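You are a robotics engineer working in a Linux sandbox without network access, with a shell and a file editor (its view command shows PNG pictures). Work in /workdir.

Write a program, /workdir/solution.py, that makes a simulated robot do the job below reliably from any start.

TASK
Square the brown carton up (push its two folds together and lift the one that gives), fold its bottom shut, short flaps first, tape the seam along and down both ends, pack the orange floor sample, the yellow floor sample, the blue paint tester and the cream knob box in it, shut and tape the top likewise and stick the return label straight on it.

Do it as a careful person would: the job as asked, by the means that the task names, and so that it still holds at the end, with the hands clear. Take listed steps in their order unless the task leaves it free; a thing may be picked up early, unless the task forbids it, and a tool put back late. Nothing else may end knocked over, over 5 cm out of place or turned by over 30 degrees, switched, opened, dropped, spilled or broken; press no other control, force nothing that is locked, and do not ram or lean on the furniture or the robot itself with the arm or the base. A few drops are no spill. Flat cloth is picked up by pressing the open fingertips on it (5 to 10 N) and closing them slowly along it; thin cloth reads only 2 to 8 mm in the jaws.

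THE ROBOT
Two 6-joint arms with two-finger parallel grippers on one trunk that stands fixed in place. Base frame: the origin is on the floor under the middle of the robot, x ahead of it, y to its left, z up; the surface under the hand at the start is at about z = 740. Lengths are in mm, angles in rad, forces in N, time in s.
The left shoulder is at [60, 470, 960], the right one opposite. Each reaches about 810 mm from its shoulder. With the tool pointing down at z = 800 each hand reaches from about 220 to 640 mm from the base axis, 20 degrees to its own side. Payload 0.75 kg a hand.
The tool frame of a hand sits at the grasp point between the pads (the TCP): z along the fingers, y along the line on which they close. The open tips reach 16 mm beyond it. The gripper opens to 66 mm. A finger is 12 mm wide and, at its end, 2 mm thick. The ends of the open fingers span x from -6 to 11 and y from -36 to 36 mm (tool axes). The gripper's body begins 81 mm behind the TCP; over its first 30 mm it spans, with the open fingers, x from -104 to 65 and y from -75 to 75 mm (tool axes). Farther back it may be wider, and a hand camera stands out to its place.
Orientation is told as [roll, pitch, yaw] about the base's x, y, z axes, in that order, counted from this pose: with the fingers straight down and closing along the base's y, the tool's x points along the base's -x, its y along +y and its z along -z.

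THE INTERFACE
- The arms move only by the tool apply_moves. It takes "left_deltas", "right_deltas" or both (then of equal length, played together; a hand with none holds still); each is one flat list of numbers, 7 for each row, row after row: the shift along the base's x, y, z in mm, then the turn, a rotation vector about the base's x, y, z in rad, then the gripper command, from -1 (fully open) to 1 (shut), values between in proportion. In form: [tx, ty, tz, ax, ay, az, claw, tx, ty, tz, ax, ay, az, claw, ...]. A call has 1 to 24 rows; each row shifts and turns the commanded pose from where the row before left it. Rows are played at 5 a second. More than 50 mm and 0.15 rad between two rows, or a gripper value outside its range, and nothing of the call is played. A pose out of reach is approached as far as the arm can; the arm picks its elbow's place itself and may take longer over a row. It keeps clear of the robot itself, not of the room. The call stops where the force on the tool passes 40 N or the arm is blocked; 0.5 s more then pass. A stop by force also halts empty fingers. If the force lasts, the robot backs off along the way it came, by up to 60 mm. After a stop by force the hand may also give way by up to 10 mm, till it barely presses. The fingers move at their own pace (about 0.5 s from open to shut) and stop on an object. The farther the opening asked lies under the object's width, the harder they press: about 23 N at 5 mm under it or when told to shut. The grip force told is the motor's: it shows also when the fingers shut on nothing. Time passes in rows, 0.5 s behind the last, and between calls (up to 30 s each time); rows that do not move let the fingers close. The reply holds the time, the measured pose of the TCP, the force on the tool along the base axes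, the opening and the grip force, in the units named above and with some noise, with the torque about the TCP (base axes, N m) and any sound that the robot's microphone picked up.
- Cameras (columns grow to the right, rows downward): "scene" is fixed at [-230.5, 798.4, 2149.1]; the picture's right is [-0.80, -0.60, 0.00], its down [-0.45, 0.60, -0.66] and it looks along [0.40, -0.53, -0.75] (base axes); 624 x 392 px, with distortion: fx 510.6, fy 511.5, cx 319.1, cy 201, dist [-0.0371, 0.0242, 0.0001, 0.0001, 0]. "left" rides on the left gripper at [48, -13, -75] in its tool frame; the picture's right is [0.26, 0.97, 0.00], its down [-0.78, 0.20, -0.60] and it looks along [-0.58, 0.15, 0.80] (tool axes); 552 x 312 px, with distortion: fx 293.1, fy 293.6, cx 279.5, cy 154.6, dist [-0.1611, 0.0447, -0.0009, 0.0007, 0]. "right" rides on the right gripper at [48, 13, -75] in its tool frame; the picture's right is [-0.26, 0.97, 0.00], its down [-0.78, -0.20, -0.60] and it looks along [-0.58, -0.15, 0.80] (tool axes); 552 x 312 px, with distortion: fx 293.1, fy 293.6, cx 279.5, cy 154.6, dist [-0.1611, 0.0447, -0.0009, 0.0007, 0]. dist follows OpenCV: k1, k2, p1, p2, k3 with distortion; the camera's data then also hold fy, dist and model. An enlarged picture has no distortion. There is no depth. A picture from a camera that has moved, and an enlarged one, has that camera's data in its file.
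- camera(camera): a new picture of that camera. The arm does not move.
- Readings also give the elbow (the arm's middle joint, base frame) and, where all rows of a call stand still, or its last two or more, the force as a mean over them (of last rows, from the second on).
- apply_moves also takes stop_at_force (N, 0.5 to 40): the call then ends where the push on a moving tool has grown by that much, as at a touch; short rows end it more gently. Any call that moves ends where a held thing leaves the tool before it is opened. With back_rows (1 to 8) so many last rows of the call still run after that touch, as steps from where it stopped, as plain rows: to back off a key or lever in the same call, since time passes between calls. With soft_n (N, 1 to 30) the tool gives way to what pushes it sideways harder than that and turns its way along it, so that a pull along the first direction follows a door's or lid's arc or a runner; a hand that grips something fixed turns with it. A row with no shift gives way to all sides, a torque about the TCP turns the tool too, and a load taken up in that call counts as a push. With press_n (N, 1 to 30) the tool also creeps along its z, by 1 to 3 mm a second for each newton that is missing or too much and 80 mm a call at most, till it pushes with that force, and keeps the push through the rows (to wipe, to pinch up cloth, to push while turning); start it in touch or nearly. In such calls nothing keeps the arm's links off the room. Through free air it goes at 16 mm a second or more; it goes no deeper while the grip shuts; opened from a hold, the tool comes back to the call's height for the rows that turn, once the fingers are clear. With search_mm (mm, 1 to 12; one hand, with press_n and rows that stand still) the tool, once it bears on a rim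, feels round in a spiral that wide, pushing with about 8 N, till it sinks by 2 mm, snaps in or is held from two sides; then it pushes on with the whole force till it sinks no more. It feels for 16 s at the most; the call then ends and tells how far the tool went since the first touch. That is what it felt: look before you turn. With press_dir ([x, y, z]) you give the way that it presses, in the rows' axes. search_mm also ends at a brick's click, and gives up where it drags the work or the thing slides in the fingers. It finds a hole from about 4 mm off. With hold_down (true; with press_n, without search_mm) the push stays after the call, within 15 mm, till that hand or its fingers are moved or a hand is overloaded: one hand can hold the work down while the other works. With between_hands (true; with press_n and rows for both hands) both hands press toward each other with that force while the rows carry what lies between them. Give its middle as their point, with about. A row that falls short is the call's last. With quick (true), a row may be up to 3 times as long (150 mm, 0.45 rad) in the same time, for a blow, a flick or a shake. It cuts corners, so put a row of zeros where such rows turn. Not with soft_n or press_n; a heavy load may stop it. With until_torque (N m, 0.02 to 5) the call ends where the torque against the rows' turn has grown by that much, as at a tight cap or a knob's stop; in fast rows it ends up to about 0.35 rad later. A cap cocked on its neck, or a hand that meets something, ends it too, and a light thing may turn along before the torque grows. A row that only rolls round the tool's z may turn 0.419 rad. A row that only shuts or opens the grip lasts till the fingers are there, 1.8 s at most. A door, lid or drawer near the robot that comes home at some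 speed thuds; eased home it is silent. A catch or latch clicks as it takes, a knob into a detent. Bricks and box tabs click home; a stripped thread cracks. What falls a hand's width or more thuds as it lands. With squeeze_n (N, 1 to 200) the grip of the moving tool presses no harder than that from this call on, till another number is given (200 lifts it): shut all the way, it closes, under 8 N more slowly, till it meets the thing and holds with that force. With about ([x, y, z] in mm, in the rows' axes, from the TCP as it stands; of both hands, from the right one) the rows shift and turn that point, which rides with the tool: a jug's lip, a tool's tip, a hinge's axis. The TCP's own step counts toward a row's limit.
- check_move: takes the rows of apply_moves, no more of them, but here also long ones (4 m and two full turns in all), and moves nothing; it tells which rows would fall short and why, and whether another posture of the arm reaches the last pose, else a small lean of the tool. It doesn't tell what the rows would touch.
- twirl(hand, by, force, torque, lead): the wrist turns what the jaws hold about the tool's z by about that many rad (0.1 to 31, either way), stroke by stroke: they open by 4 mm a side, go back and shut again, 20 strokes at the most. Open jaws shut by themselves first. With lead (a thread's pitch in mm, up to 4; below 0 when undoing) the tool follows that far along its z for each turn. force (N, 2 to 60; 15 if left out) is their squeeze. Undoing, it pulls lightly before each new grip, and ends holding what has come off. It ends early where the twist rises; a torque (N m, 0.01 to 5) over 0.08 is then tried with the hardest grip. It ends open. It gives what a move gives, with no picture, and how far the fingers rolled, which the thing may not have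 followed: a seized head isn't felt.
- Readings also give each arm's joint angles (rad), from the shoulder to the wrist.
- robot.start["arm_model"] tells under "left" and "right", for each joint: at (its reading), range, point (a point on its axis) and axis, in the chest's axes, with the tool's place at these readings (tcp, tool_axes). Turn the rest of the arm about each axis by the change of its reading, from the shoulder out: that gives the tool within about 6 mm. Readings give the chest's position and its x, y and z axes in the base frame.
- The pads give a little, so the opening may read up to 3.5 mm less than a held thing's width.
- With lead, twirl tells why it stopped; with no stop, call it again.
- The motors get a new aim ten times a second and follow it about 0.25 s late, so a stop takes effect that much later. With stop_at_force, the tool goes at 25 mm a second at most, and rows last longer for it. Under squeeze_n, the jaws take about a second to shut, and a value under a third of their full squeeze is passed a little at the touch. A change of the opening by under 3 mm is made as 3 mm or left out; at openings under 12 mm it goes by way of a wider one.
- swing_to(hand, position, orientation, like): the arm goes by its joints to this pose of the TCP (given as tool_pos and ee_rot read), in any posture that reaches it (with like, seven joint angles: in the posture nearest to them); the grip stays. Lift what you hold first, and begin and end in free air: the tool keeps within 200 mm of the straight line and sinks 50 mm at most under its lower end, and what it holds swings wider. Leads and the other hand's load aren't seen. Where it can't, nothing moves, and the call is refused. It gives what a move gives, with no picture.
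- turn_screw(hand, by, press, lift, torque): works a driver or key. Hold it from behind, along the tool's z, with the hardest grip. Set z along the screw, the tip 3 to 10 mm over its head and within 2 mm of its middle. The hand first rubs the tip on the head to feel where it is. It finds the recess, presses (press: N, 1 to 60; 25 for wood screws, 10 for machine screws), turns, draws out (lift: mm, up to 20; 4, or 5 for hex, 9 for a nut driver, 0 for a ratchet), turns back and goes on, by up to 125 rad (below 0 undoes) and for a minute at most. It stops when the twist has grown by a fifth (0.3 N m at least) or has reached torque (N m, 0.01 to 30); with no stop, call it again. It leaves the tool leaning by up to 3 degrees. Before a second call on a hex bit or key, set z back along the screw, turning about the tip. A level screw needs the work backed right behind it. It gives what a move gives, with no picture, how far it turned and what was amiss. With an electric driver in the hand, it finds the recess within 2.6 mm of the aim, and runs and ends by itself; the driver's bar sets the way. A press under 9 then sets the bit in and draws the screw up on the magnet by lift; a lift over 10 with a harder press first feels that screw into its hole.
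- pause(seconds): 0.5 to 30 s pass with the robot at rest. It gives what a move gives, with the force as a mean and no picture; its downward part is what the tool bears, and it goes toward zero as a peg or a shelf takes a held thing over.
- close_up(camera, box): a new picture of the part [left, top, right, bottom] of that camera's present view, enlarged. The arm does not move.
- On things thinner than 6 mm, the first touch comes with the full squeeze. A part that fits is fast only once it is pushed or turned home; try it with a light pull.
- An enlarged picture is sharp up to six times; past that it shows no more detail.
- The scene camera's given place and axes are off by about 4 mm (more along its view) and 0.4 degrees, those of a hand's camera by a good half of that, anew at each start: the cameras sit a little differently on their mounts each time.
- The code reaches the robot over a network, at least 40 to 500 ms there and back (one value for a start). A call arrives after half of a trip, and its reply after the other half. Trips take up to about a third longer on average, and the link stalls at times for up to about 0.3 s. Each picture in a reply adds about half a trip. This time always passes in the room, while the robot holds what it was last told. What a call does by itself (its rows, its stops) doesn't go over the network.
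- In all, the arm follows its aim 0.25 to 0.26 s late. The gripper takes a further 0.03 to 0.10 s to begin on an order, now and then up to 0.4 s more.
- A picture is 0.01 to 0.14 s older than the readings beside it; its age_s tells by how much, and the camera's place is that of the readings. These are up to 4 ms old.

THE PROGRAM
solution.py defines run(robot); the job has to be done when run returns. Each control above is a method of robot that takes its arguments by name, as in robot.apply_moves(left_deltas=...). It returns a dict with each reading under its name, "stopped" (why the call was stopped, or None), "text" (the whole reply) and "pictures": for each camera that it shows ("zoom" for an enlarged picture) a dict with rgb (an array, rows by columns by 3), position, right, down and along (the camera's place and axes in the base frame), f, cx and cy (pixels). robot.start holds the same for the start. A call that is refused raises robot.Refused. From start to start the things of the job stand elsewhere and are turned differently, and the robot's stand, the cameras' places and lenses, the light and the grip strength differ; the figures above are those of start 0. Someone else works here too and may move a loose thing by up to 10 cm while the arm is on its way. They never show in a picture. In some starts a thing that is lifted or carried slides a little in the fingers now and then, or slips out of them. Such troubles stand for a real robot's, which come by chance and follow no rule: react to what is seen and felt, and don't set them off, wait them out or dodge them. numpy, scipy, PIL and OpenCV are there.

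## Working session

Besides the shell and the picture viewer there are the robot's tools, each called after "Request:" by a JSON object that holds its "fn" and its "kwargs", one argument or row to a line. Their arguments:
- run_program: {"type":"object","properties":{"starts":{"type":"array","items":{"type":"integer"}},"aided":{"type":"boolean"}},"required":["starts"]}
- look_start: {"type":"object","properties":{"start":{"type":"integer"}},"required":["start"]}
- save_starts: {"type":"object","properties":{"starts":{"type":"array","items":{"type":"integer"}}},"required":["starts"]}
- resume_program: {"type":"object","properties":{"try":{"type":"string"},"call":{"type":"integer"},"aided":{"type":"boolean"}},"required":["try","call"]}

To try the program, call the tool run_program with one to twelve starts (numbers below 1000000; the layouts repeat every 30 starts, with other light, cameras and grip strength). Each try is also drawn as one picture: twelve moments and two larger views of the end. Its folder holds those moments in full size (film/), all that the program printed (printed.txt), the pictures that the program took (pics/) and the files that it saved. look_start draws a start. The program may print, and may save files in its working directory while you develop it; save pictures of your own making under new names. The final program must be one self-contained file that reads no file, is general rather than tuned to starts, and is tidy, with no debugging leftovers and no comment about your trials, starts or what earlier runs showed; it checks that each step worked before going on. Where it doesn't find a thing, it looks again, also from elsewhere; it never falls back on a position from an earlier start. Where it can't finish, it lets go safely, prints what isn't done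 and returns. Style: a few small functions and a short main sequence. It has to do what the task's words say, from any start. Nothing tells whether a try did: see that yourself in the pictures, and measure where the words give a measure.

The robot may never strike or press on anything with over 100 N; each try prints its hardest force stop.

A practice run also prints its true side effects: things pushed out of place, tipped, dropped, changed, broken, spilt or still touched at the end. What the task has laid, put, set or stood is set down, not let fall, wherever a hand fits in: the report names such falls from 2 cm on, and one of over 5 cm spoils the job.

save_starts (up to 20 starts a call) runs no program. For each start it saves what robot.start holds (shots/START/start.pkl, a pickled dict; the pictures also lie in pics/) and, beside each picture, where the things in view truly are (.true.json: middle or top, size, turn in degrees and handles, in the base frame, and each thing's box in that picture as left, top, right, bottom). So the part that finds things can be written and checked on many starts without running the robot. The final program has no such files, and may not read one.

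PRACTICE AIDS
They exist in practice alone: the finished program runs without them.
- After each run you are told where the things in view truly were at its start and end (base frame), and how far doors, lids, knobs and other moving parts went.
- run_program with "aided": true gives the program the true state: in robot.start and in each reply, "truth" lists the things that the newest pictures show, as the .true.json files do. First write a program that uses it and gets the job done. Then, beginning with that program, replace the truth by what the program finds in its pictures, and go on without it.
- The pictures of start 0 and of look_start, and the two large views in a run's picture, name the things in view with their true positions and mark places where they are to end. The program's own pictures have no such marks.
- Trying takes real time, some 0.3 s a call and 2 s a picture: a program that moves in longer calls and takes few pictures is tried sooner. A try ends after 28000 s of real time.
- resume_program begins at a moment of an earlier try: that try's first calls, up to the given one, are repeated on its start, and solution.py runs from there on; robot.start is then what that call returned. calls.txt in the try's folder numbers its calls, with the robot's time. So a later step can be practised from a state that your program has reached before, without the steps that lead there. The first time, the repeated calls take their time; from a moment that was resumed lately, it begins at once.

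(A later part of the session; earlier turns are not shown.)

```bash
cd /workdir && cat src/8_tape.py && tail -30 harness.py
```

```text
# ---------------------------------------------------------------- the tape gun and the label

HANDLE, ROLLER = np.array([-73, -29, 24.0]), np.array([104, -60.5, 29])
PEEL = shift(-5, 0, 27), shift(-11, 0, 52), shift(-21, 0, 82), shift(-41, 0, 132)
LYING_DROOP, DROOP = 20, 36
GUN_SKEWS = 0, 6, -6, 10, -10, 14, -14, 17, -17


def gun_grasp(droop, handle=HANDLE):
    """The tool's pose in the gun's frame, when the gun has turned by an angle about the pads."""
    return shift(*handle) @ lean(0, 0, 180) @ turn("y", droop) @ shift(z=-11)


class HeldGun(Thing):
    """The tape gun in the jaws; its joint is the angle by which it droops about the pads."""

    def __init__(self, arm):
        super().__init__("tape gun", arm.load.boxes[1:], values=(0, 0, 0, DROOP))
        self.base = arm.pose() @ inverse(gun_grasp(0, [0, 0, 0]))

    def frame(self, droop):
        return turn("y", droop) @ shift(*-HANDLE)

    def shape(self, joints):
        return self.frame(*joints) @ self.boxes


def gun_pose(rim, y, z, swing_by):
    """The gun's pose when it hangs with its roller at this place in the plane of the seam."""
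    return rim @ shift(0, y, z) @ turn("x", -swing_by) @ turn("z", 180) @ turn("y", 90) @ shift(*-ROLLER)


def measure_gun(cell):
    """Sees how far the gun droops in the right hand, and that its red handle still ends at the fingers."""
    arm, others = cell.right, cell.solids()
    check_hold(arm)
    held = HeldGun(arm)
    views = [cell.scene_view(corners(held.solids())), cell.hand_view(cell.left), cell.hand_view(arm)]
    poses, outline = [view.pose for view in views], Outline(held.solids(), 5)
    values = best_of(views, held, outline, grid([0], [0], [0], range(5, 76, 3)), others)
    values, _ = refine(views, outline, lambda values: (poses, held.solids(values)), values, values, [1, 0, 0, 5], (8, 5, 3, 2), others)
    pose = held.pose(values) @ held.frame(values[3])
    arm.grasp, cell.droop = inverse(pose) @ arm.pose(), max(cell.droop, values[3])
    beyond = views[2].project(apply(pose, grid(range(-49, -42, 2), (-33, -29, -25), [46])))
    red, green, _ = np.median(views[2].at(views[2].rgb, beyond), 0) + 8
    if red > 2.6 * green:
        raise Trouble("the gun has slid in the fingers")
    return values[3]


def take_gun(cell):
    """Takes the gun by its handle, close to the roll, and lifts it till it hangs free."""
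    arm = cell.right
    pick_up(cell, arm, cell.gun, [gun_grasp(LYING_DROOP)], GUN_SKEWS, 200)
    arm.grasp = gun_grasp(DROOP)
    cell.go(arm, shift(z=55) @ arm.goal, step=12)
    cell.go(arm, shift(z=210) @ arm.goal, step=25)
    measure_gun(cell)


def hang_gun(cell):
    """Holds the gun upright beside the carton. If it droops amiss, the hand tips over and eases its grip till it slips."""
    arm, tip, way = cell.right, 12, 0
    hanging = gun_pose(rim_frame(cell.carton), -220, 40, 0) @ gun_grasp(DROOP)
    for attempt in range(7):
        cell.travel(arm, hanging, step=20)
        amiss = measure_gun(cell) - DROOP
        if abs(amiss) < 4.5 + 0.5 * attempt:
            return
        tip, way = np.clip(tip + 1.2 * way * amiss, 0, 55), np.sign(amiss)
        cell.go(arm, hanging @ turn("y", -way * tip), step=12)
        for squeeze in (10, 10, 200):
            cell.grip({arm: 0}, squeeze_n=squeeze)
    raise Trouble("the gun hangs askew")


def put_gun_back(cell):
    """Stands the gun on its nose where it lay, and lowers its handle."""
    arm, gun = cell.right, cell.gun
    arm.contact, handle = TIP, apply(arm.grasp, [0, 0, 11])
    grasp, askew = choose(cell, arm, gun, [gun_grasp(LYING_DROOP, handle)], skews=GUN_SKEWS)
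    pose, length = gun.pose() @ shift(-6) @ askew, ROLLER[0] + 12 - handle[0]
    place = pose @ inverse(grasp)

    def raised(angle):
        sin, cos = sincos(angle)
        return shift(*place[:3, 0] * length * (1 - cos) + [0, 0, length * sin]) @ pose

    slope = max(cell.droop, DROOP) - LYING_DROOP
    arm.grasp = gun_grasp(LYING_DROOP + slope, handle)
    cell.travel(arm, shift(z=110) @ raised(slope), step=20)
    cell.go(arm, shift(z=25) @ raised(slope), step=20)
    cell.go(arm, *map(raised, np.linspace(slope, 0, 5)), step=10, free=False)
    release(cell, arm, [*place[:2, 3], yaw_of(place)], 30)
    cell.go(arm, shift(z=110) @ pose)


def roller_lag(cell):
    """How far the roller trails its goal: across the seam, along it and upward."""
    arm = cell.right
    return apply(arm.goal - arm.pose(), arm.contact) @ cell.carton.pose()[:3, :3]


def roll(cell, *stations, wait=0, slack=26):
    """Takes the roller through stations (y, z, swing, push along y and z); tells whether tape was heard to run."""
    arm, rim = cell.right, rim_frame(cell.carton)
    arm.contact = apply(inverse(arm.grasp), ROLLER)
    cell.go(arm, *[gun_pose(rim, *station[:3]) @ arm.grasp for station in stations], step=6, free=False,
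            push=[rim[:3, :3] @ [0, *station[3:]] for station in stations], wait=wait)
    if np.linalg.norm(roller_lag(cell)) > slack:
        raise Trouble("the roller left its track")
    return bool(re.search(r"\brip\b", cell.reply["text"]))


def twist(cell):
    """By how much a push has wrenched the jaws open. The roller then lies some twelve times as much lower."""
    return max(cell.right.width() - cell.gun_width, 0)


def start_level(cell):
    """The swing at which the gun is as level as there is room for at the carton's right end."""
    ring = [[54 * sin, 54 * cos, z] for sin, cos in map(sincos, range(0, 360, 10)) for z in (0, 54)]
    others = np.array([*cell.solids([cell.carton]), cell.label.pose() @ upright(26, 0, 114, 120, 0, 75), shift(z=14) @ FURNITURE[0]])
    return max(range(-60, -39, 4), key=lambda by: min(gaps(apply(gun_pose(rim_frame(cell.carton), -140, -28, by), ring), others).min(), 6))


def start_tape(cell):
    """Presses the tape's end on the carton's right end and rolls up that wall, harder if the tape is not heard to run."""
    arm, rim, level = cell.right, rim_frame(cell.carton), start_level(cell)
    for press in (7, 8, 9):
        hang_gun(cell)
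        cell.go(arm, gun_pose(rim, -143, -23, level) @ arm.grasp, step=20, free=False)
        if (arm.pose() - arm.goal)[2, 3] > 11:
            level += 6
            continue
        cell.settle({arm: arm.goal})
        cell.gun_width = arm.width()
        foot = roll(cell, (-125, -23, level, 0, 0), (-125, -23, level, press, 0), wait=3)
        wall = roll(cell, (-125, -6 + 8 * twist(cell), level, press, 0))
        for more in (0, 1.5, 3) if foot or wall else ():
            top = -5 + np.clip(roller_lag(cell)[2], 0, 13) + 11 * twist(cell)
            if roll(cell, (-125, top, level, press + more, 0), wait=2, slack=50) or foot and wall or more == 3:
                return level
        roll(cell, (-160, -10, level + 7, 0, 0))
    raise Trouble("the tape does not take")


def run_tape(cell, level):
    """Lifts the roller over the corner and rolls it along the seam, while the left hand makes way and then holds on again."""
    left, rim = cell.left, rim_frame(cell.carton)
    y = -125 + np.clip(-roller_lag(cell)[1] - 10, 0, 20)
    roll(cell, (y, 16 + 4 * twist(cell), level + 3, 2, 1), (y + 1, 28, -35, 0, 1))
    clear = 28 + np.clip(roller_lag(cell)[2], 0, 12)
    roll(cell, (y + 3, clear, -30, 0, 1), (-102, clear, -10, 1, 1))
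    onset = -102 + np.clip(roller_lag(cell)[1], 0, 14)
    roll(cell, (onset, clear - 2, -8, 1, 1), (onset, 18.5, -5, 1, -8), wait=2)
    roll(cell, (15, 18.5, 0, 1, -8))
    cell.go(left, shift(z=25) @ left.goal, push=[0, 0, 0], step=8)
    left.opening, hold = 0, rim @ tip_at([55, 65, 6.5], lean(-150, 42))
    cell.go(left, rim @ tip_at([75, 115, 50], lean(-150, 42)))
    roll(cell, (85, 18.5, 10, 1, -8))
    cell.go(left, shift(z=25) @ hold)
    cell.go(left, hold, push=[0, 0, -16], step=5, free=False)
    roll(cell, (106, 18.5, 20, 1, -7))


def end_tape(cell):
    """Takes the roller round the left corner and down that end, pressing harder until the tape is heard to run."""
    arm, rim = cell.right, rim_frame(cell.carton)

    def room(by):
        poses = [gun_pose(rim, y, z, by) @ arm.grasp for y, z in ((141, 3), (125, -32))]
        return min(cell.room(arm, poses, [cell.carton]), posture(RIGHT, poses[0])[2] - 35, 10)

    level = max(range(68, 47, -2), key=room)
    roll(cell, (124, 18.5, 32, 0, -6))
    roll(cell, (136, 17, 45, 0, 0), (141, 3, level, 0, 0))
    roll(cell, (141, -np.clip(roller_lag(cell)[2], 0, 10), level, 0, 0))
    y = 133
    for z, most in ((-2, 2.3), (-25, 2.3), (-31, 0)):
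        while not roll(cell, (y, z + 12 * twist(cell), level, -4, 0), wait=1) and y > 104 and twist(cell) < most:
            y -= 4
        y -= 3


def draw_off(cell):
    """Draws the gun away from the carton, which cuts the tape, and then the hand that holds the flaps."""
    (left, right), rim = cell.arms, rim_frame(cell.carton)
    _, y, z = apply(inverse(rim) @ right.pose() @ inverse(right.grasp), ROLLER)
    way = [(y, 60, 0)] if z > 12 or abs(y) < 100 else np.array([(148, z, 45), (180, -10, 25), (185, 50, 5)]) * [np.sign(y), 1, np.sign(y)]
    cell.go(right, *[gun_pose(rim, *station) @ right.grasp for station in way], push=[0, 0, 0], step=6)
    cell.go(left, shift(z=25) @ left.goal, push=[0, 0, 0], step=8)
    cell.go(left, shift(-20, 120, 40) @ left.goal)
    cell.travel(left, rest_pose(left))
    cell.go(right, *[gun_pose(rim, y, 130, 0) @ right.grasp for y in (min(way[-1][0], 150), -220)])


def tape_shows(cell):
    """For each length of the strip, from the right end to the left, whether it is more orange than the card beside it."""
    rim = rim_frame(cell.carton)
    track = [(-114, -27), (-114, -6), *[(y, 7.5) for y in np.linspace(-101, 101, 12)], (114, -6), (114, -27)]
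    points = apply(rim, grid((-15, -9, 9, 15, -42, -34, 34, 42), [0], [0]) + np.insert(track, 0, 0, axis=1)[:, None])
    shows = np.zeros(len(track), bool)
    for attempt, arm in product(range(2), cell.arms):
        if not shows.all():
            view = look(cell, arm, apply(rim, [0, 80 * arm.side, 0]), 270, attempt, rim[:3, :3] @ [0, 0.7 * arm.side, 0.7])
            tones = np.log(view.at(cv2.blur(view.rgb, (3, 3)), view.project(points)) + 6.0) @ [1, 0, -1]
            clear = view.shows(points.reshape(-1, 3), rim @ np.array([upright(0, 0, 160, 224, -90, 6)])).reshape(-1, 8).all(1)
            shows |= clear & (np.median(tones[:, :4], 1) - np.median(tones[:, 4:], 1) > 0.25)
    return shows


def drag_feeder(cell, place):
    """Drags the label's feeder by its top toward a place, and sees where it has got to."""
    arm, feeder = cell.right, cell.label
    drag(cell, {arm: [apply(feeder.pose(values), [30, 0, 76]) for values in np.linspace(feeder.values, place, 6)]}, 8)
    feeder.values = (feeder.values + place) / 2
    views = [look(cell, arm, feeder.solids()[-1, :3, 3], 340, attempt) for attempt in range(2)]
    if not is_there(cell, feeder, views, 0.65, 85):
        raise Trouble("the label's feeder is not as expected")


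class HeldLabel(Thing):
    """The label in the jaws, on a base at the fingertips; its joint is the angle by which its free part droops."""

    def __init__(self, base):
        super().__init__("label", [upright(8, 0, 38, 76, 0, 0.2), upright(38, 0, 76, 76, 0, 0.2)], values=(0, 0, 0, 19))
        self.base = base

    def shape(self, joints):
        return np.array([self.boxes[0], shift(27) @ turn("y", *joints) @ self.boxes[1]])


def peel_label(cell):
    """Peels the label off its feeder by its free end; gives the hand's azimuth to it."""
    arm = cell.right

    def room(grasp):
        way = [cell.label.pose() @ pose for pose in (grasp @ shift(z=-40), grasp, *PEEL @ grasp)]
        return min(cell.room(arm, way, [cell.label], 22), 18)

    grasps = [tip_at([-46, 0, 73], lean(azimuth, tilt, 90)) for azimuth in (0, -8, 8, -16, 16, -25, 25, 35) for tilt in (68, 60, 52)]
    grasp, pinch = hover(cell, arm, cell.label, sorted(grasps, key=room, reverse=True))
    cell.settle({arm: shift(z=8) @ pinch @ shift(z=-40)})
    cell.settle({arm: pinch}, step=6)
    cell.grip({arm: 0})
    cell.go(arm, *[cell.label.pose() @ peel @ grasp for peel in PEEL], step=8)
    return np.degrees(np.arctan2(grasp[1, 2], grasp[0, 2]))


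def label_grasp(cell, base):
    """The right hand's pose to the label that hangs from it, between what the left camera shows and what was meant."""
    for attempt in range(2):
        label, middle = HeldLabel(base), base @ turn("y", 13) @ shift(46)
        if locate([look(cell, cell.left, middle[:3, 3], 280, attempt, middle[:3, 2])], label, 16, 18, {3: (12, 27)}, step=4) > 0.6:
            return inverse(label.pose(label.values * [0, 1, 0.6, 1])) @ cell.right.goal
    raise Trouble("the label does not hang from the fingers")


def stick_label(cell):
    """Lays the label on the near flap, far end first, and presses it on."""
    (left, right), rim = cell.arms, rim_frame(cell.carton)

    def over(y, z):
        return rim @ shift(-36, y, 6.5 + z) @ turn("z", 90) @ turn("y", 24)

    grasp = turn("y", -24) @ tip_at([0, 0, 0], lean(peel_label(cell), 66, 90))
    cell.travel(right, over(-30, 130) @ grasp, step=15)
    cell.settle({right: over(-30, 100) @ grasp})
    grasp = label_grasp(cell, over(-30, 100))
    cell.settle({right: over(-28, 75) @ grasp}, step=10)
    cell.go(right, *[over(y, z) @ grasp for y, z in ((-30, 55), (-35, 40), (-40, 25), (-43, 12), (-44, 3))], step=4, free=False)
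    left.opening, hold = 0, rim @ tip_at([-36, 20, 6.5], lean(-90, 30))
    cell.travel(left, shift(z=60) @ hold)
    cell.go(left, shift(z=8) @ hold)
    cell.go(left, hold, push=[0, 0, -8], step=4, free=False)
    cell.grip({right: 14})
    cell.go(right, over(-52, 8) @ grasp, over(-70, 10) @ grasp, step=3)
    cell.go(right, over(-130, 60) @ grasp)
    cell.go(left, shift(z=15) @ hold, push=[0, 0, 0])
    left.opening = 48
    for y in (45, 15, -15, -45):
        spot = rim @ tip_at([-36, y, 6.5], lean(-90, 30))
        cell.go(left, shift(z=15) @ spot)
        cell.go(left, spot, push=[0, 0, -8], step=5, free=False)
        cell.go(left, shift(z=15) @ spot, push=[0, 0, 0])
    cell.go(left, shift(z=70) @ spot)


def label_shows(cell):
    """Whether the label is seen to lie straight on the carton's top."""
    label = Thing("label", [upright(0, 0, 114, 76, 0, 0.6)], colour="white", turning=45, values=(-36, 0, 90))
    label.base = rim_frame(cell.carton) @ shift(z=6.5)
    views = [look(cell, arm, label.pose()[:3, 3], 260, side=(0, 0, 1)) for arm in cell.arms]
    fit = likeness(views, label, 40, 30, ())
    return fit > 0.7 and abs(label.values[2] - 90) < 10
    def g(*a, **k):
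        checkpoint(name + str(SPY.calls)); return f(*a, **k)
    g.__name__ = name; globals()[name] = g


def begin(robot):
    """resumes from the checkpoint whose time matches"""
    global SPY, CELL
    import resource, signal
    try: resource.setrlimit(resource.RLIMIT_CPU, (700, 710)); signal.alarm(4000)
    except Exception as e: print('no watchdog', e)
    SPY = Spy(robot)
    CELL, first = restore(RESUME) if SPY.t > 1 else (Cell(SPY), 0)
    return CELL, first


RESUME, LAST = None, 99
def run(robot):
    cell, first = begin(robot)
    for number in range(first, min(len(STEPS), LAST)):
        try:
            STEPS[number][1](cell); checkpoint(number + 1)
        except Exception as e:
            log('STOP in', STEPS[number][0], repr(e), '' if isinstance(e, Trouble) else traceback.format_exc()[-700:]); print('STOP in', STEPS[number][0], e)
            try: shot('stop', 'scene'); let_go(cell)
            except Exception: log(traceback.format_exc())
            return
    print('done')
traced('label_grasp', lambda r, cell, *a: ('fit %.2f' % locate.fit, locate.values, SPY.T.get('return label', {}).get('yaw'), SPY.T.get('return label', {}).get('tilt')))
traced('drag_feeder', lambda r, cell, *a: (shot('feeder', 'scene') and '', cell.label.values, SPY.T.get('label feeder', {}).get('centre'), SPY.T.get('label feeder', {}).get('yaw'), SPY.T.get('return label', {}).get('centre')))
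```

```bash
cd /workdir && cat src/6_carton.py && cat src/7_goods.py
```

```text
# ---------------------------------------------------------------- squaring and turning the carton

WALL, NEAR, RIGHT_FLAP, FAR, LEFT_FLAP = range(3, 8)


def blend(start, end, share):
    return stepped(start, share * step_between(start, end))


def check_pinch(cell, what, arms=None):
    if any(arm.width() < 1.2 for arm in arms or cell.arms):
        raise Trouble(f"the fingers lost the {what}")


def pressing(arm, point):
    """Fingertips on a point, leaning away from the shoulder as far as the reach asks for."""
    x, y, _ = point - shoulder(arm.hand)
    azimuth, far = np.degrees(np.arctan2(y, x)), np.interp(np.hypot(x, y), (580, 700, 720), (0, 1, 1.12))
    return tip_at(point, lean(azimuth, 8 + 38 * far, azimuth * max(1 - 2 * far, 0)))


def drag(cell, tracks, force):
    """Presses each arm's shut fingers on the first point of its track and draws them along it."""
    paths = {arm: [pressing(arm, point) for point in track] for arm, track in tracks.items()}
    for arm, path in paths.items():
        arm.opening = 0
        cell.travel(arm, shift(z=40) @ path[0])
    cell.settle({arm: shift(z=8) @ path[0] for arm, path in paths.items()}, step=15)
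    cell.move({arm: path[:1] for arm, path in paths.items()}, push={arm: [0, 0, -force] for arm in paths}, step=5, free=False)
    ways = {arm: track[-1] - track[0] for arm, track in tracks.items()}
    cell.move({arm: path[1:] for arm, path in paths.items()}, step=10, free=False, wait=2,
              push={arm: 0.4 * force * way / (np.linalg.norm(way) + 5) - [0, 0, force] for arm, way in ways.items()})
    cell.move({arm: [arm.goal] for arm in paths}, push={arm: [0, 0, -0.4 * force] for arm in paths}, free=False)
    cell.move({arm: [shift(z=50) @ arm.goal] for arm in paths}, push={arm: [0, 0, 0] for arm in paths}, step=15)


def slide(cell, place):
    """Drags the carton, flat or shut, to a place under both hands, or as far toward it as 50 degrees of turn allow."""
    carton = cell.carton
    place = carton.values[:3] + (place - carton.values[:3]) * 50 / max(abs(place[2] - carton.values[2]), 50)
    way = [blend(carton.pose(), on_table(*place), share) for share in np.linspace(0, 1, 6)]
    x, y, z = (-50, 90, 109) if carton.pitch else (-60, 130, 10)
    drag(cell, {arm: [apply(pose, [x, y * arm.side, z]) for pose in way] for arm in cell.arms}, 8)
    carton.values[:3] = place


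def front_frame(carton):
    """On the table under the middle of the wall on which the carton lies."""
    return carton.pose() @ shift(y=80 * sincos(carton.values[WALL])[1])


def hook_pose(front, x, z, opening=OPEN):
    return front @ tip_at([x, -80, z], lean(-8, 36, 90), -opening / 2)


def pin_pose(front, x=-116, y=-80, z=5, azimuth=-12, tilt=43):
    return front @ tip_at([x, y, z], lean(azimuth, tilt, 90))


def pinch_pose(front, wall, flap=38):
    """On the raised flap of the upper long wall, when the walls stand at an angle."""
    (rise, run), (sin, cos) = sincos(flap), sincos(wall)
    return front @ tip_at([-50.5 - 45 * run, -75 - 160 * cos, 4.5 + 160 * sin + 45 * rise],
                          lean(0, 90 - flap) @ turn("x", -25) @ turn("z", 90))


def raise_flap(cell, height):
    """One hand holds the flat carton down; a finger of the other slips under its upper flap and bends that up."""
    left, right = cell.arms
    front = front_frame(cell.carton)
    hold = front @ tip_at([32, -85, 10], lean(88, 38))

    def arc(angles):
        return [hook_pose(front, -50.5 - 66 * cos, 12 + 66 * sin, left.opening) for sin, cos in map(sincos, angles)]

    right.opening, left.opening = 24, OPEN
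    cell.travel(right, shift(z=50) @ hold)
    cell.travel(left, hook_pose(front, -146, 70))
    cell.settle({right: shift(z=10) @ hold, left: hook_pose(front, -146, 20)}, step=15)
    cell.go(right, hold, push=[0, 0, -14], step=4, free=False)
    cell.settle({left: hook_pose(front, -143, height + 2)}, step=6)
    cell.go(left, hook_pose(front, -143, height), hook_pose(front, -118, height), step=4, free=False)
    cell.go(left, hook_pose(front, -118, 20), step=2, free=False)
    cell.go(left, *arc(range(10, 41, 5)), step=8, free=False)
    cell.grip({left: 26})
    cell.go(left, *arc(range(60, 101, 5)), step=8, free=False, wait=5)
    cell.go(left, *arc((85, 70, 60)), step=12, free=False)
    cell.grip({left: OPEN})
    cell.go(left, *arc((35, 25)), hook_pose(front, -140, 45), hook_pose(front, -146, 70), step=15)
    cell.go(right, shift(z=70) @ hold, push=[0, 0, 0], step=15)


def lift_wall(cell):
    """Lifts the upper wall by its raised flap, past square, so that it springs back to square."""
    left, right = cell.arms
    front, wall = front_frame(cell.carton), cell.carton.values[WALL]
    left.opening, right.opening = 0, 40
    cell.travel(left, pin_pose(front, -130, z=62))
    cell.settle({left: pin_pose(front, -119, z=14)}, step=12)
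    cell.go(left, pin_pose(front), push=[0, 0, -10], step=4, free=False)
    cell.travel(right, pinch_pose(front, wall) @ shift(z=-50))
    cell.settle({right: pinch_pose(front, wall)}, step=12)
    cell.grip({right: 0})
    check_pinch(cell, "raised flap", [right])
    angles = np.linspace(wall, 107, 12)
    cell.go(right, *[pinch_pose(front, angle) for angle in angles], step=10, free=False,
            push=[[0, 0, force] for force in np.interp(angles, (90, 107), (0, -5))])
    cell.go(left, pin_pose(front, -128, z=17), push=[0, 0, 0], step=8)
    way = (-50, 30, -25, 44), (-10, 36, -30, 40), (40, 48, -22, 36), (100, 48, -8, 30), (170, 60, -8, 30), (250, 160, -8, 35)
    cell.go(left, *[pin_pose(front, -131, *station) for station in way])
    cell.go(right, pinch_pose(front, 118), pinch_pose(front, 130), shift(z=-6) @ pinch_pose(front, 141), step=6, free=False,
            push=[[0, 0, force] for force in (-4, -2, 0)])
    cell.take(cell.robot.pause(seconds=8))
    cell.go(right, pinch_pose(front, 125), pinch_pose(front, 105), step=8, free=False)
    cell.grip({right: 50})
    cell.go(right, right.goal @ shift(z=-80), step=15)
    cell.carton.values[:2], cell.carton.values[WALL] = front[:2, 3], 90


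def stand_up(cell, place):
    """Takes the lying carton by its short flaps and stands it up, open end upward."""
    carton = cell.carton
    start, end = carton.pose() @ shift(z=83), on_table(*place)
    carton.pitch = 90
    end, carton.pitch = end @ shift(z=carton.height()), 0

    def pinch(arm, share, back=0):
        middle = shift(z=48 * abs(np.sin(np.pi * share))**0.6) @ blend(start, end, share) @ turn("y", 90 * share)
        return (middle @ shift(-47, 111.5 * arm.side) @ turn("z", -arm.side * (3 + share * (9 + 3 * arm.side)))
                @ shift(-54 - back, 0, 22 + 0.2 * back * (1 - share)) @ lean(0, 76))

    for arm in cell.arms:
        arm.opening = 44
        cell.travel(arm, shift(z=20) @ pinch(arm, 0, 60))
    cell.move({arm: [pinch(arm, 0, 50)] for arm in cell.arms})
    cell.settle({arm: pinch(arm, 0) for arm in cell.arms}, step=15)
    cell.grip({arm: 0 for arm in cell.arms})
    check_pinch(cell, "short flaps")
    cell.move({arm: [pinch(arm, share) for share in np.linspace(0, 1, 13)] for arm in cell.arms}, step=12, free=False)
    cell.move({arm: [shift(z=-6) @ pinch(arm, 1)] for arm in cell.arms}, step=2, free=False)
    cell.grip({arm: 44 for arm in cell.arms})
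    carton.values[:3], carton.pitch = place, 90
    cell.move({arm: [pinch(arm, 1, 55) @ turn("y", -20)] for arm in cell.arms}, step=20)


def lay_down(cell, place):
    """Squeezes the standing carton by its short walls and rolls it away over its far edge, open end toward the robot."""
    carton = cell.carton
    start, end = carton.pose(), on_table(*place)

    def middle(share):
        edge = blend(start @ shift(83), end @ shift(-131), min(share / 0.55, 1))
        return edge @ shift(z=np.interp(share, (0, 0.1, 0.55, 0.75), (0, 13, 13, 0))) @ turn("y", 90 * share) @ shift(-83, 0, 131)

    def squeeze(arm, share, off=0, back=0):
        return (middle(share) @ shift(-60, arm.side * (113 + off), -12) @ turn("y", np.interp(share, (0, 0.35), (-50, -25)) - 90 * share)
                @ shift(z=back) @ tip_at([0, 0, 0], lean(-90 * arm.side, 42, -90 * arm.side), 33 * arm.side))

    shares = np.linspace(0, 1, 10)
    for arm in cell.arms:
        arm.opening, arm.contact = OPEN, TIP + [0, 33 * arm.side, 0]
        cell.travel(arm, squeeze(arm, 0, 20, 60))
    cell.settle({arm: squeeze(arm, 0, 14) for arm in cell.arms}, step=20)
    cell.move({arm: [squeeze(arm, 0)] for arm in cell.arms}, step=4, free=False)
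    cell.move({arm: [squeeze(arm, share) for share in (0, 0, *shares)] for arm in cell.arms}, step=10, free=False,
              push={arm: [-7 * arm.side * middle(share)[:3, 1] for share in (0, 0, *shares)] for arm in cell.arms})
    cell.move({arm: [shift(z=-5) @ squeeze(arm, 1)] for arm in cell.arms}, step=3, free=False)
    carton.values, carton.pitch, carton.sealed = np.r_[place, 180 - carton.values[WALL], 0, 0, 0, 0], 0, True
    cell.move({arm: [squeeze(arm, 1, 5), squeeze(arm, 1, 20), shift(z=90) @ squeeze(arm, 1, 20)] for arm in cell.arms},
              push={arm: [0, 0, 0] for arm in cell.arms}, step=15)
    for arm in cell.arms:
        arm.contact = TIP


# ---------------------------------------------------------------- folding an end shut

def rim_frame(carton, place=None):
    """Between the hinges of the standing carton's upper short flaps."""
    return carton.pose(place) @ shift(z=carton.height() + 47)


def resting_on(point, normal, attitude):
    """Tool pose that rests the nearest corner of a fingertip on a surface."""
    reach = (grid((-6, 6), (-1, 1), [0]) @ attitude[:3, :3].T @ normal).min()
    return tip_at(point - reach * normal, attitude)


def fold_short_flaps(cell):
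    """Both hands bend the short flaps well past shut, so that they spring back to shut."""
    rim, angles = rim_frame(cell.carton), range(0, 161, 10)

    def outward(arm, angle):
        sin, cos = sincos(angle)
        return np.array([0, arm.side * cos, sin])

    def finger(arm, angle, radius=None, off=0):
        (sin, cos), radius = sincos(angle), radius or np.interp(angle, (60, 150), (48, 36))
        point = [0, arm.side * (110 - radius * sin), radius * cos] + (3 + off) * outward(arm, angle)
        attitude = lean(-90 * arm.side, np.interp(angle, (0, 90, 130), (42, 28, 21)), -90 * arm.side)
        return rim @ resting_on(point, outward(arm, angle), attitude) @ shift(y=34 * arm.side)

    for arm in cell.arms:
        arm.opening, arm.contact = OPEN, TIP - [0, 34 * arm.side, 0]
        cell.travel(arm, finger(arm, 0, 105, 45))
    cell.move({arm: [finger(arm, 0, 48, 30), finger(arm, 0, 48, 12)] for arm in cell.arms})
    cell.move({arm: [finger(arm, angle) for angle in angles] for arm in cell.arms}, step=6, free=False, wait=10,
              push={arm: [-np.interp(angle, (0, 50, 100, 160), (2, 3.5, 4.5, 7)) * rim[:3, :3] @ outward(arm, angle)
                          for angle in angles] for arm in cell.arms})
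    cell.move({arm: [finger(arm, angle) for angle in (140, 120, 100, 80, 55)] for arm in cell.arms},
              push={arm: [0, 0, 0] for arm in cell.arms}, step=10)
    cell.carton.values[[RIGHT_FLAP, LEFT_FLAP]] = 90
    cell.move({arm: [finger(arm, 55, 45, 80)] for arm in cell.arms})
    for arm in cell.arms:
        arm.contact = TIP


def long_flap(rim, side, angle):
    """The hinge frame of the near (side 1) or the far (side -1) flap, with z along the flap."""
    return rim @ shift(-80 * side, 0, 3.5) @ turn("y", side * angle)


def corner_pose(rim, arm, angle, back=0):
    """The left hand on the near flap's left corner, or the right hand on the far flap's right one."""
    return (long_flap(rim, arm.side, angle) @ shift(-1.5 * arm.side, 84 * arm.side, 60)
            @ lean(-90 * arm.side, 50 - 5 * arm.side, 90 - 90 * arm.side) @ shift(z=-back))


def holding_pose(rim, angle, off=0):
    """A finger of the left hand on the near flap; at 90 degrees the other one lies on the far flap."""
    point = apply(long_flap(rim, 1, angle), [-3 - off, 58, np.interp(angle, (40, 90), (52, 47))])
    attitude = pose_of([0, 0, 0], rim[:3, :3]) @ lean(-90, 45)
    return tip_at(point, attitude, -33) @ shift(-np.interp(angle, (20, 90), (0, 6)))


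def fold_long_flaps(cell, place):
    """Carries the carton to a place by its long flaps and folds them; the left hand stays, holding both shut."""
    (left, right), carton = cell.arms, cell.carton
    start, rim = rim_frame(carton), rim_frame(carton, place)
    angles = {left: (carton.values[NEAR], 66), right: (carton.values[FAR], 40)}
    paths = {arm: [corner_pose(shift(z=6 * abs(np.sin(np.pi * share))**0.5) @ blend(start, rim, share), arm,
                               np.interp(share, (0, 1), angles[arm])) for share in np.linspace(0, 1, 10)] for arm in cell.arms}
    for arm, path in paths.items():
        arm.opening = 50
        cell.travel(arm, path[0] @ shift(z=-70))
    cell.settle({arm: path[0] for arm, path in paths.items()}, step=15)
    cell.grip({left: 0, right: 0})
    check_pinch(cell, "long flaps")
    cell.move(paths, step=8, free=False, wait=10)
    carton.values[:3] = place
    cell.move({left: [corner_pose(rim, left, angle) for angle in (52, 42, 34)],
               right: [corner_pose(rim, right, angle) for angle in (46, 58, 70)]}, step=8, free=False)
    check_pinch(cell, "long flaps")
    cell.grip({left: 24})
    cell.settle({right: shift(z=-3) @ corner_pose(rim, right, 70)}, step=8)
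    cell.go(left, corner_pose(rim, left, 34, 60), shift(z=50) @ corner_pose(rim, left, 34, 70))
    left.opening, left.contact = OPEN, TIP - [0, 33, 0]
    cell.travel(left, shift(z=70) @ holding_pose(rim, 10, 6), [carton])
    cell.go(left, holding_pose(rim, 10, 6))
    part = 20, 30, 40, 50, 58
    cell.go(left, *[holding_pose(rim, angle) for angle in part], step=6, free=False,
            push=[rim[:3, :3] @ [np.interp(angle, (20, 50), (0, 1.5)), 0, np.interp(angle, (20, 60), (0, -2))] for angle in part])
    if np.linalg.norm((left.pose() - left.goal)[:3, 3]) > 15:
        raise Trouble("the near flap does not give")
    left.contact, right.opening = TIP, 28
    cell.go(right, corner_pose(rim, right, 65), wait=3, free=False)
    cell.go(right, shift(*rim[:3, :3] @ [0, -65, 15]) @ right.goal, step=12)
    carton.values[[NEAR, FAR]] = 90
    press_shut(cell, 70, 80)


def press_shut(cell, *angles):
    """The left hand takes the long flaps through their last degrees, and stays there holding both."""
    arm, rim = cell.left, rim_frame(cell.carton)
    cell.go(arm, *[holding_pose(rim, angle) for angle in (*angles, 90)], step=5, free=False,
            push=[[0, 0, -force] for force in np.interp((*angles, 90), (70, 80, 90), (6, 9, 16))])
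    if abs(arm.pose() - arm.goal)[2, 3] > 12:
        raise Trouble("the long flaps did not shut")


def shut_again(cell):
    """Presses long flaps that have been folded and have sprung up shut from above, a finger on each."""
    arm, rim = cell.left, rim_frame(cell.carton)
    arm.opening = OPEN
    cell.travel(arm, holding_pose(rim, 90, 110))
    cell.settle({arm: holding_pose(rim, 90, 75)}, step=15)
    cell.go(arm, holding_pose(rim, 90, 15), push=[0, 0, -3], step=6, free=False)
    cell.carton.values[[NEAR, FAR]] = 90
    press_shut(cell)


# ---------------------------------------------------------------- loose things

WORK_AREA = np.array([block([240, -300, 700], [600, 205, 800]), block([240, 200, 700], [420, 290, 800])])
LANES = {"orange sample": ((25,), 0), "yellow sample": ((-10, 3), 0), "knob box": ((-25,), 0), "paint tester": ((8,), 20)}
PACKING_TILT = 12
TILTS, SKEWS = (PACKING_TILT, 24, 35, 46), (0, 12, -12)


def breadth(thing):
    return 2 * halves(thing.boxes)[-1, 1]


def top_grasps(thing, tilts=(PACKING_TILT,)):
    """Tool poses across a thing's middle, in its frame."""
    point = [0, 0, max(corners(thing.boxes)[:, 2].max() - 16, 4)]
    return [tip_at(point, lean(azimuth, tilt)) for tilt in tilts for azimuth in range(0, 360, 180 if thing.turning else 20)]


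def above(pose):
    return shift(z=50) @ pose @ shift(25, 0, -20)


def choose(cell, arm, thing, grasps, place=None, skews=(0,)):
    """A grasp for which an arm has room at the thing's place, and the same as the hand comes, askew if need be."""
    place = thing.pose() if place is None else place
    opening = 22 if thing is cell.label else min(breadth(thing) + 20, OPEN)
    for skew in skews:
        for grasp in grasps:
            askew = pose_of(grasp[:3, 3], turn("z", skew)[:3, :3] @ grasp[:3, :3])
            if cell.room(arm, [place @ askew, above(place @ askew)], [thing], opening) > 3:
                return grasp, askew
    return None


def hover(cell, arm, thing, grasps, skews=(0,)):
    """Brings the hand before a thing and makes sure from there where that lies; gives a grasp and its pose."""
    for attempt in range(2):
        views = [look(cell, arm, corners(thing.solids()).mean(0), 300 if thing in (cell.gun, cell.label) else 250, attempt)]
        if not is_there(cell, thing, views, 0.72):
            search(cell, thing, [arm], views)
        choice = choose(cell, arm, thing, grasps, skews=skews)
        if choice is None:
            raise Trouble(f"the {thing.name} cannot be reached")
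        arm.opening = 22 if thing is cell.label else OPEN
        cell.travel(arm, above(thing.pose() @ choice[1]))
        if is_there(cell, copy(thing), [cell.hand_view(arm)], 0.7):
            break
    return choice[0], thing.pose() @ choice[1]


def holds(arm):
    return arm.load and abs(arm.width() - breadth(arm.load)) < 9


def check_hold(arm):
    if not holds(arm):
        raise Trouble(f"the {arm.load.name} is not in the fingers")


def pick_up(cell, arm, thing, grasps, skews=(0,), squeeze=10):
    """Takes a thing and lifts it a little."""
    grasp, pose = hover(cell, arm, thing, grasps, skews)
    arm.opening = min(breadth(thing) + 30, OPEN)
    cell.settle({arm: shift(z=30) @ pose})
    if cell.go(arm, pose, step=8, stop_at_force=15):
        raise Trouble(f"the fingers met something at the {thing.name}")
    cell.settle({arm: pose})
    cell.grip({arm: 0}, squeeze_n=squeeze)
    arm.load, arm.grasp = thing, grasp
    check_hold(arm)
    cell.go(arm, shift(z=45) @ pose, step=12)
    check_hold(arm)


def release(cell, arm, values, gap=14):
    thing, arm.load = arm.load, None
    thing.values = np.array(values, float)
    cell.grip({arm: min(breadth(thing) + gap, OPEN)}, squeeze_n=200)


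def set_down(cell, arm, values):
    """Sets what the hand holds down at these values on its base."""
    pose = arm.load.pose(values) @ arm.grasp
    cell.travel(arm, shift(z=35) @ pose, step=30)
    cell.settle({arm: shift(z=8) @ pose}, step=12)
    cell.go(arm, shift(z=-2) @ pose, step=4, free=False, stop_at_force=20)
    check_hold(arm)
    release(cell, arm, values)
    cell.go(arm, shift(z=60) @ pose, step=15)


def is_ready(cell, thing, values=None):
    """Whether a thing lies out of the carton's way, and so that the left hand can take it for packing."""
    return apart(thing.solids(values), cell.reserved) > 0 and choose(cell, cell.left, thing, top_grasps(thing), thing.pose(values))


def parking(cell, arm):
    """A free place, far to the left, where what the hand holds will lie ready."""
    thing, others = arm.load, cell.solids([cell.carton])
    thing.base = shift(z=TABLE)
    places = sorted(grid(range(330, 660, 20), range(235, 375, 15), range(-180, 180, 30)),
                    key=lambda values: values[0] - 2 * values[1] + 0.2 * abs(values[2] - thing.values[2]))
    for gap, values in product((25, 8), places):
        solids = thing.solids(values)
        if (corners(solids)[:, 0].min() > 300 and corners(solids)[:, 1].max() < 398 and apart(solids, others) > gap
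                and is_ready(cell, thing, values) and choose(cell, arm, thing, [arm.grasp], thing.pose(values))):
            return values
    raise Trouble(f"there is no room for the {thing.name}")


def midway(cell, arm):
    """A place, on the flat carton or clear of it, where the left hand can take over what the right one holds."""
    thing, carton = arm.load, cell.carton
    for values in sorted(grid(range(340, 500, 20), range(-80, 81, 20), range(-180, 180, 20)), key=lambda values: abs(values[1])):
        on_top = carton.covers(corners(thing.solids(values)))
        thing.base = shift(z=TABLE + 10 * on_top)
        if (apart(thing.solids(values), cell.solids([carton] * int(on_top))) > 25
                and choose(cell, arm, thing, [arm.grasp], thing.pose(values))
                and choose(cell, cell.left, thing, top_grasps(thing), thing.pose(values))):
            return values
    raise Trouble(f"there is no place to hand the {thing.name} over")


def nearer_arm(cell, thing):
    return cell.left if thing.values[1] > 0 else cell.right


def corridor(cell, thing):
    """The room that a thing needs to be dragged straight toward the nearer shoulder till it is in reach."""
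    way = shoulder(nearer_arm(cell, thing).hand)[:2] - thing.values[:2]
    length, width = max(np.linalg.norm(way) - 575, 0), np.linalg.norm(halves(thing.boxes)[0, :2]) * 2 + 20
    return on_table(*thing.values[:2], np.degrees(np.arctan2(way[1], way[0]))) @ upright(length / 2 + 15, 0, length + width - 30, width, 0, 60)


def draw_near(cell, arm, thing):
    """Drags a thing that lies too far off for a grasp by the shortest free way toward the shoulder."""
    top = apply(thing.pose(), [0, 0, corners(thing.boxes)[:, 2].max() + 2])
    inward = (shoulder(arm.hand) - top) * [1, 1, 0]
    spots = [pressing(arm, top + near * inward / np.linalg.norm(inward)) for near in range(-8, 21, 2)]
    start, others = apply(hover(cell, arm, thing, inverse(thing.pose()) @ spots)[1], TIP), cell.solids([thing])
    for move in sorted(grid(span(260, 20), span(260, 20), [0]), key=np.linalg.norm):
        moves = np.linspace([0, 0, 0], move, 6)
        if (np.hypot(*thing.values[:2] + (move - shoulder(arm.hand))[:2]) < 585
                and all(apart(shift(*part) @ thing.solids(), others) > 9 for part in moves[2:])):
            drag(cell, {arm: start + moves}, 5)
            thing.values[:2] += move[:2]
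            return
    raise Trouble(f"the {thing.name} is hemmed in")


def difficulty(cell, thing):
    """0 if the left hand can take a thing, 1 if only the right one can, 2 if neither."""
    grasps = top_grasps(thing, TILTS)
    return next((k for k, arm in enumerate(cell.arms) if choose(cell, arm, thing, grasps, skews=SKEWS)), 2)


def bring_on(cell, thing, stage):
    """Takes a thing one stage further on its way to where it lies ready."""
    if stage == 2:
        arm = nearer_arm(cell, thing)
        draw_near(cell, arm, thing)
    else:
        arm = cell.arms[stage]
        pick_up(cell, arm, thing, top_grasps(thing, TILTS), SKEWS)
        set_down(cell, arm, (parking, midway)[stage](cell, arm))
    if arm is cell.right:
        cell.travel(arm, rest_pose(arm))


def check_grasp(cell, arm):
    """Sees how the thing that a hand holds lies between its fingers."""
    view, thing, pose = cell.hand_view(arm), arm.load, arm.pose() @ inverse(arm.grasp)
    values, fit = refine([view], Outline(thing.boxes, 3, thing.rounds), lambda values: ([view.pose], pose @ nudge(values) @ thing.boxes),
                         np.zeros(6), np.zeros(6), [8, 2, 4, 1, 5, 2], (24, 16, 10, 6, 4, 3, 2))
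    if fit > 0.8:
        arm.grasp = inverse(nudge(values)) @ arm.grasp


def stow(cell, thing):
    """Lays a thing in its lane. The hand nearly fills the carton, so it tilts about its middle to reach a side."""
    arm, rim, (tilts, floor) = cell.left, rim_frame(cell.carton), LANES[thing.name]
    side = np.sign(tilts[0])

    def inside(x, tilt, z=None):
        attitude = turn("y", -tilt) @ lean(-90, PACKING_TILT)
        rail, points = apply(attitude, [-5, 0, -93]), corners(attitude @ arm.held())
        return rim @ shift(x - rail[0], -points[:, 1].mean(), floor - 96 - points[:, 2].min() if z is None else z - rail[2]) @ attitude

    pick_up(cell, arm, thing, top_grasps(thing))
    cell.travel(arm, inside(-35 * side, 20 * side, 254), step=30)
    check_grasp(cell, arm)
    last = [inside(0, tilt) for tilt in tilts]
    way = [inside(x * side, 20 * side, z) for x, z in ((-35, 215), (-35, 185), (-35, 168), (10, 138), (10, 115), (-7, 88), (-7, 61))]
    cell.go(arm, way[0], step=12)
    cell.go(arm, way[1], step=8)
    cell.go(arm, *way[2:5], step=12, free=False)
    cell.go(arm, *[pose for pose in way[5:] if pose[2, 3] > last[0][2, 3] + 12], *[shift(z=8) @ pose for pose in last], last[-1],
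            step=8, free=False)
    cell.go(arm, shift(z=-2 - np.clip((arm.pose() - arm.goal)[2, 3], 0, 10)) @ last[-1], step=4, free=False)
    leave = shift(z=30) @ last[-1], inside(0, 0.7 * tilts[-1], 144), inside(0, 0, 234)
    check_hold(arm)
    release(cell, arm, thing.values, 8)
    cell.things.remove(thing)
    cell.go(arm, leave[0], step=8, free=False)
    cell.go(arm, *leave[1:], step=15)
```

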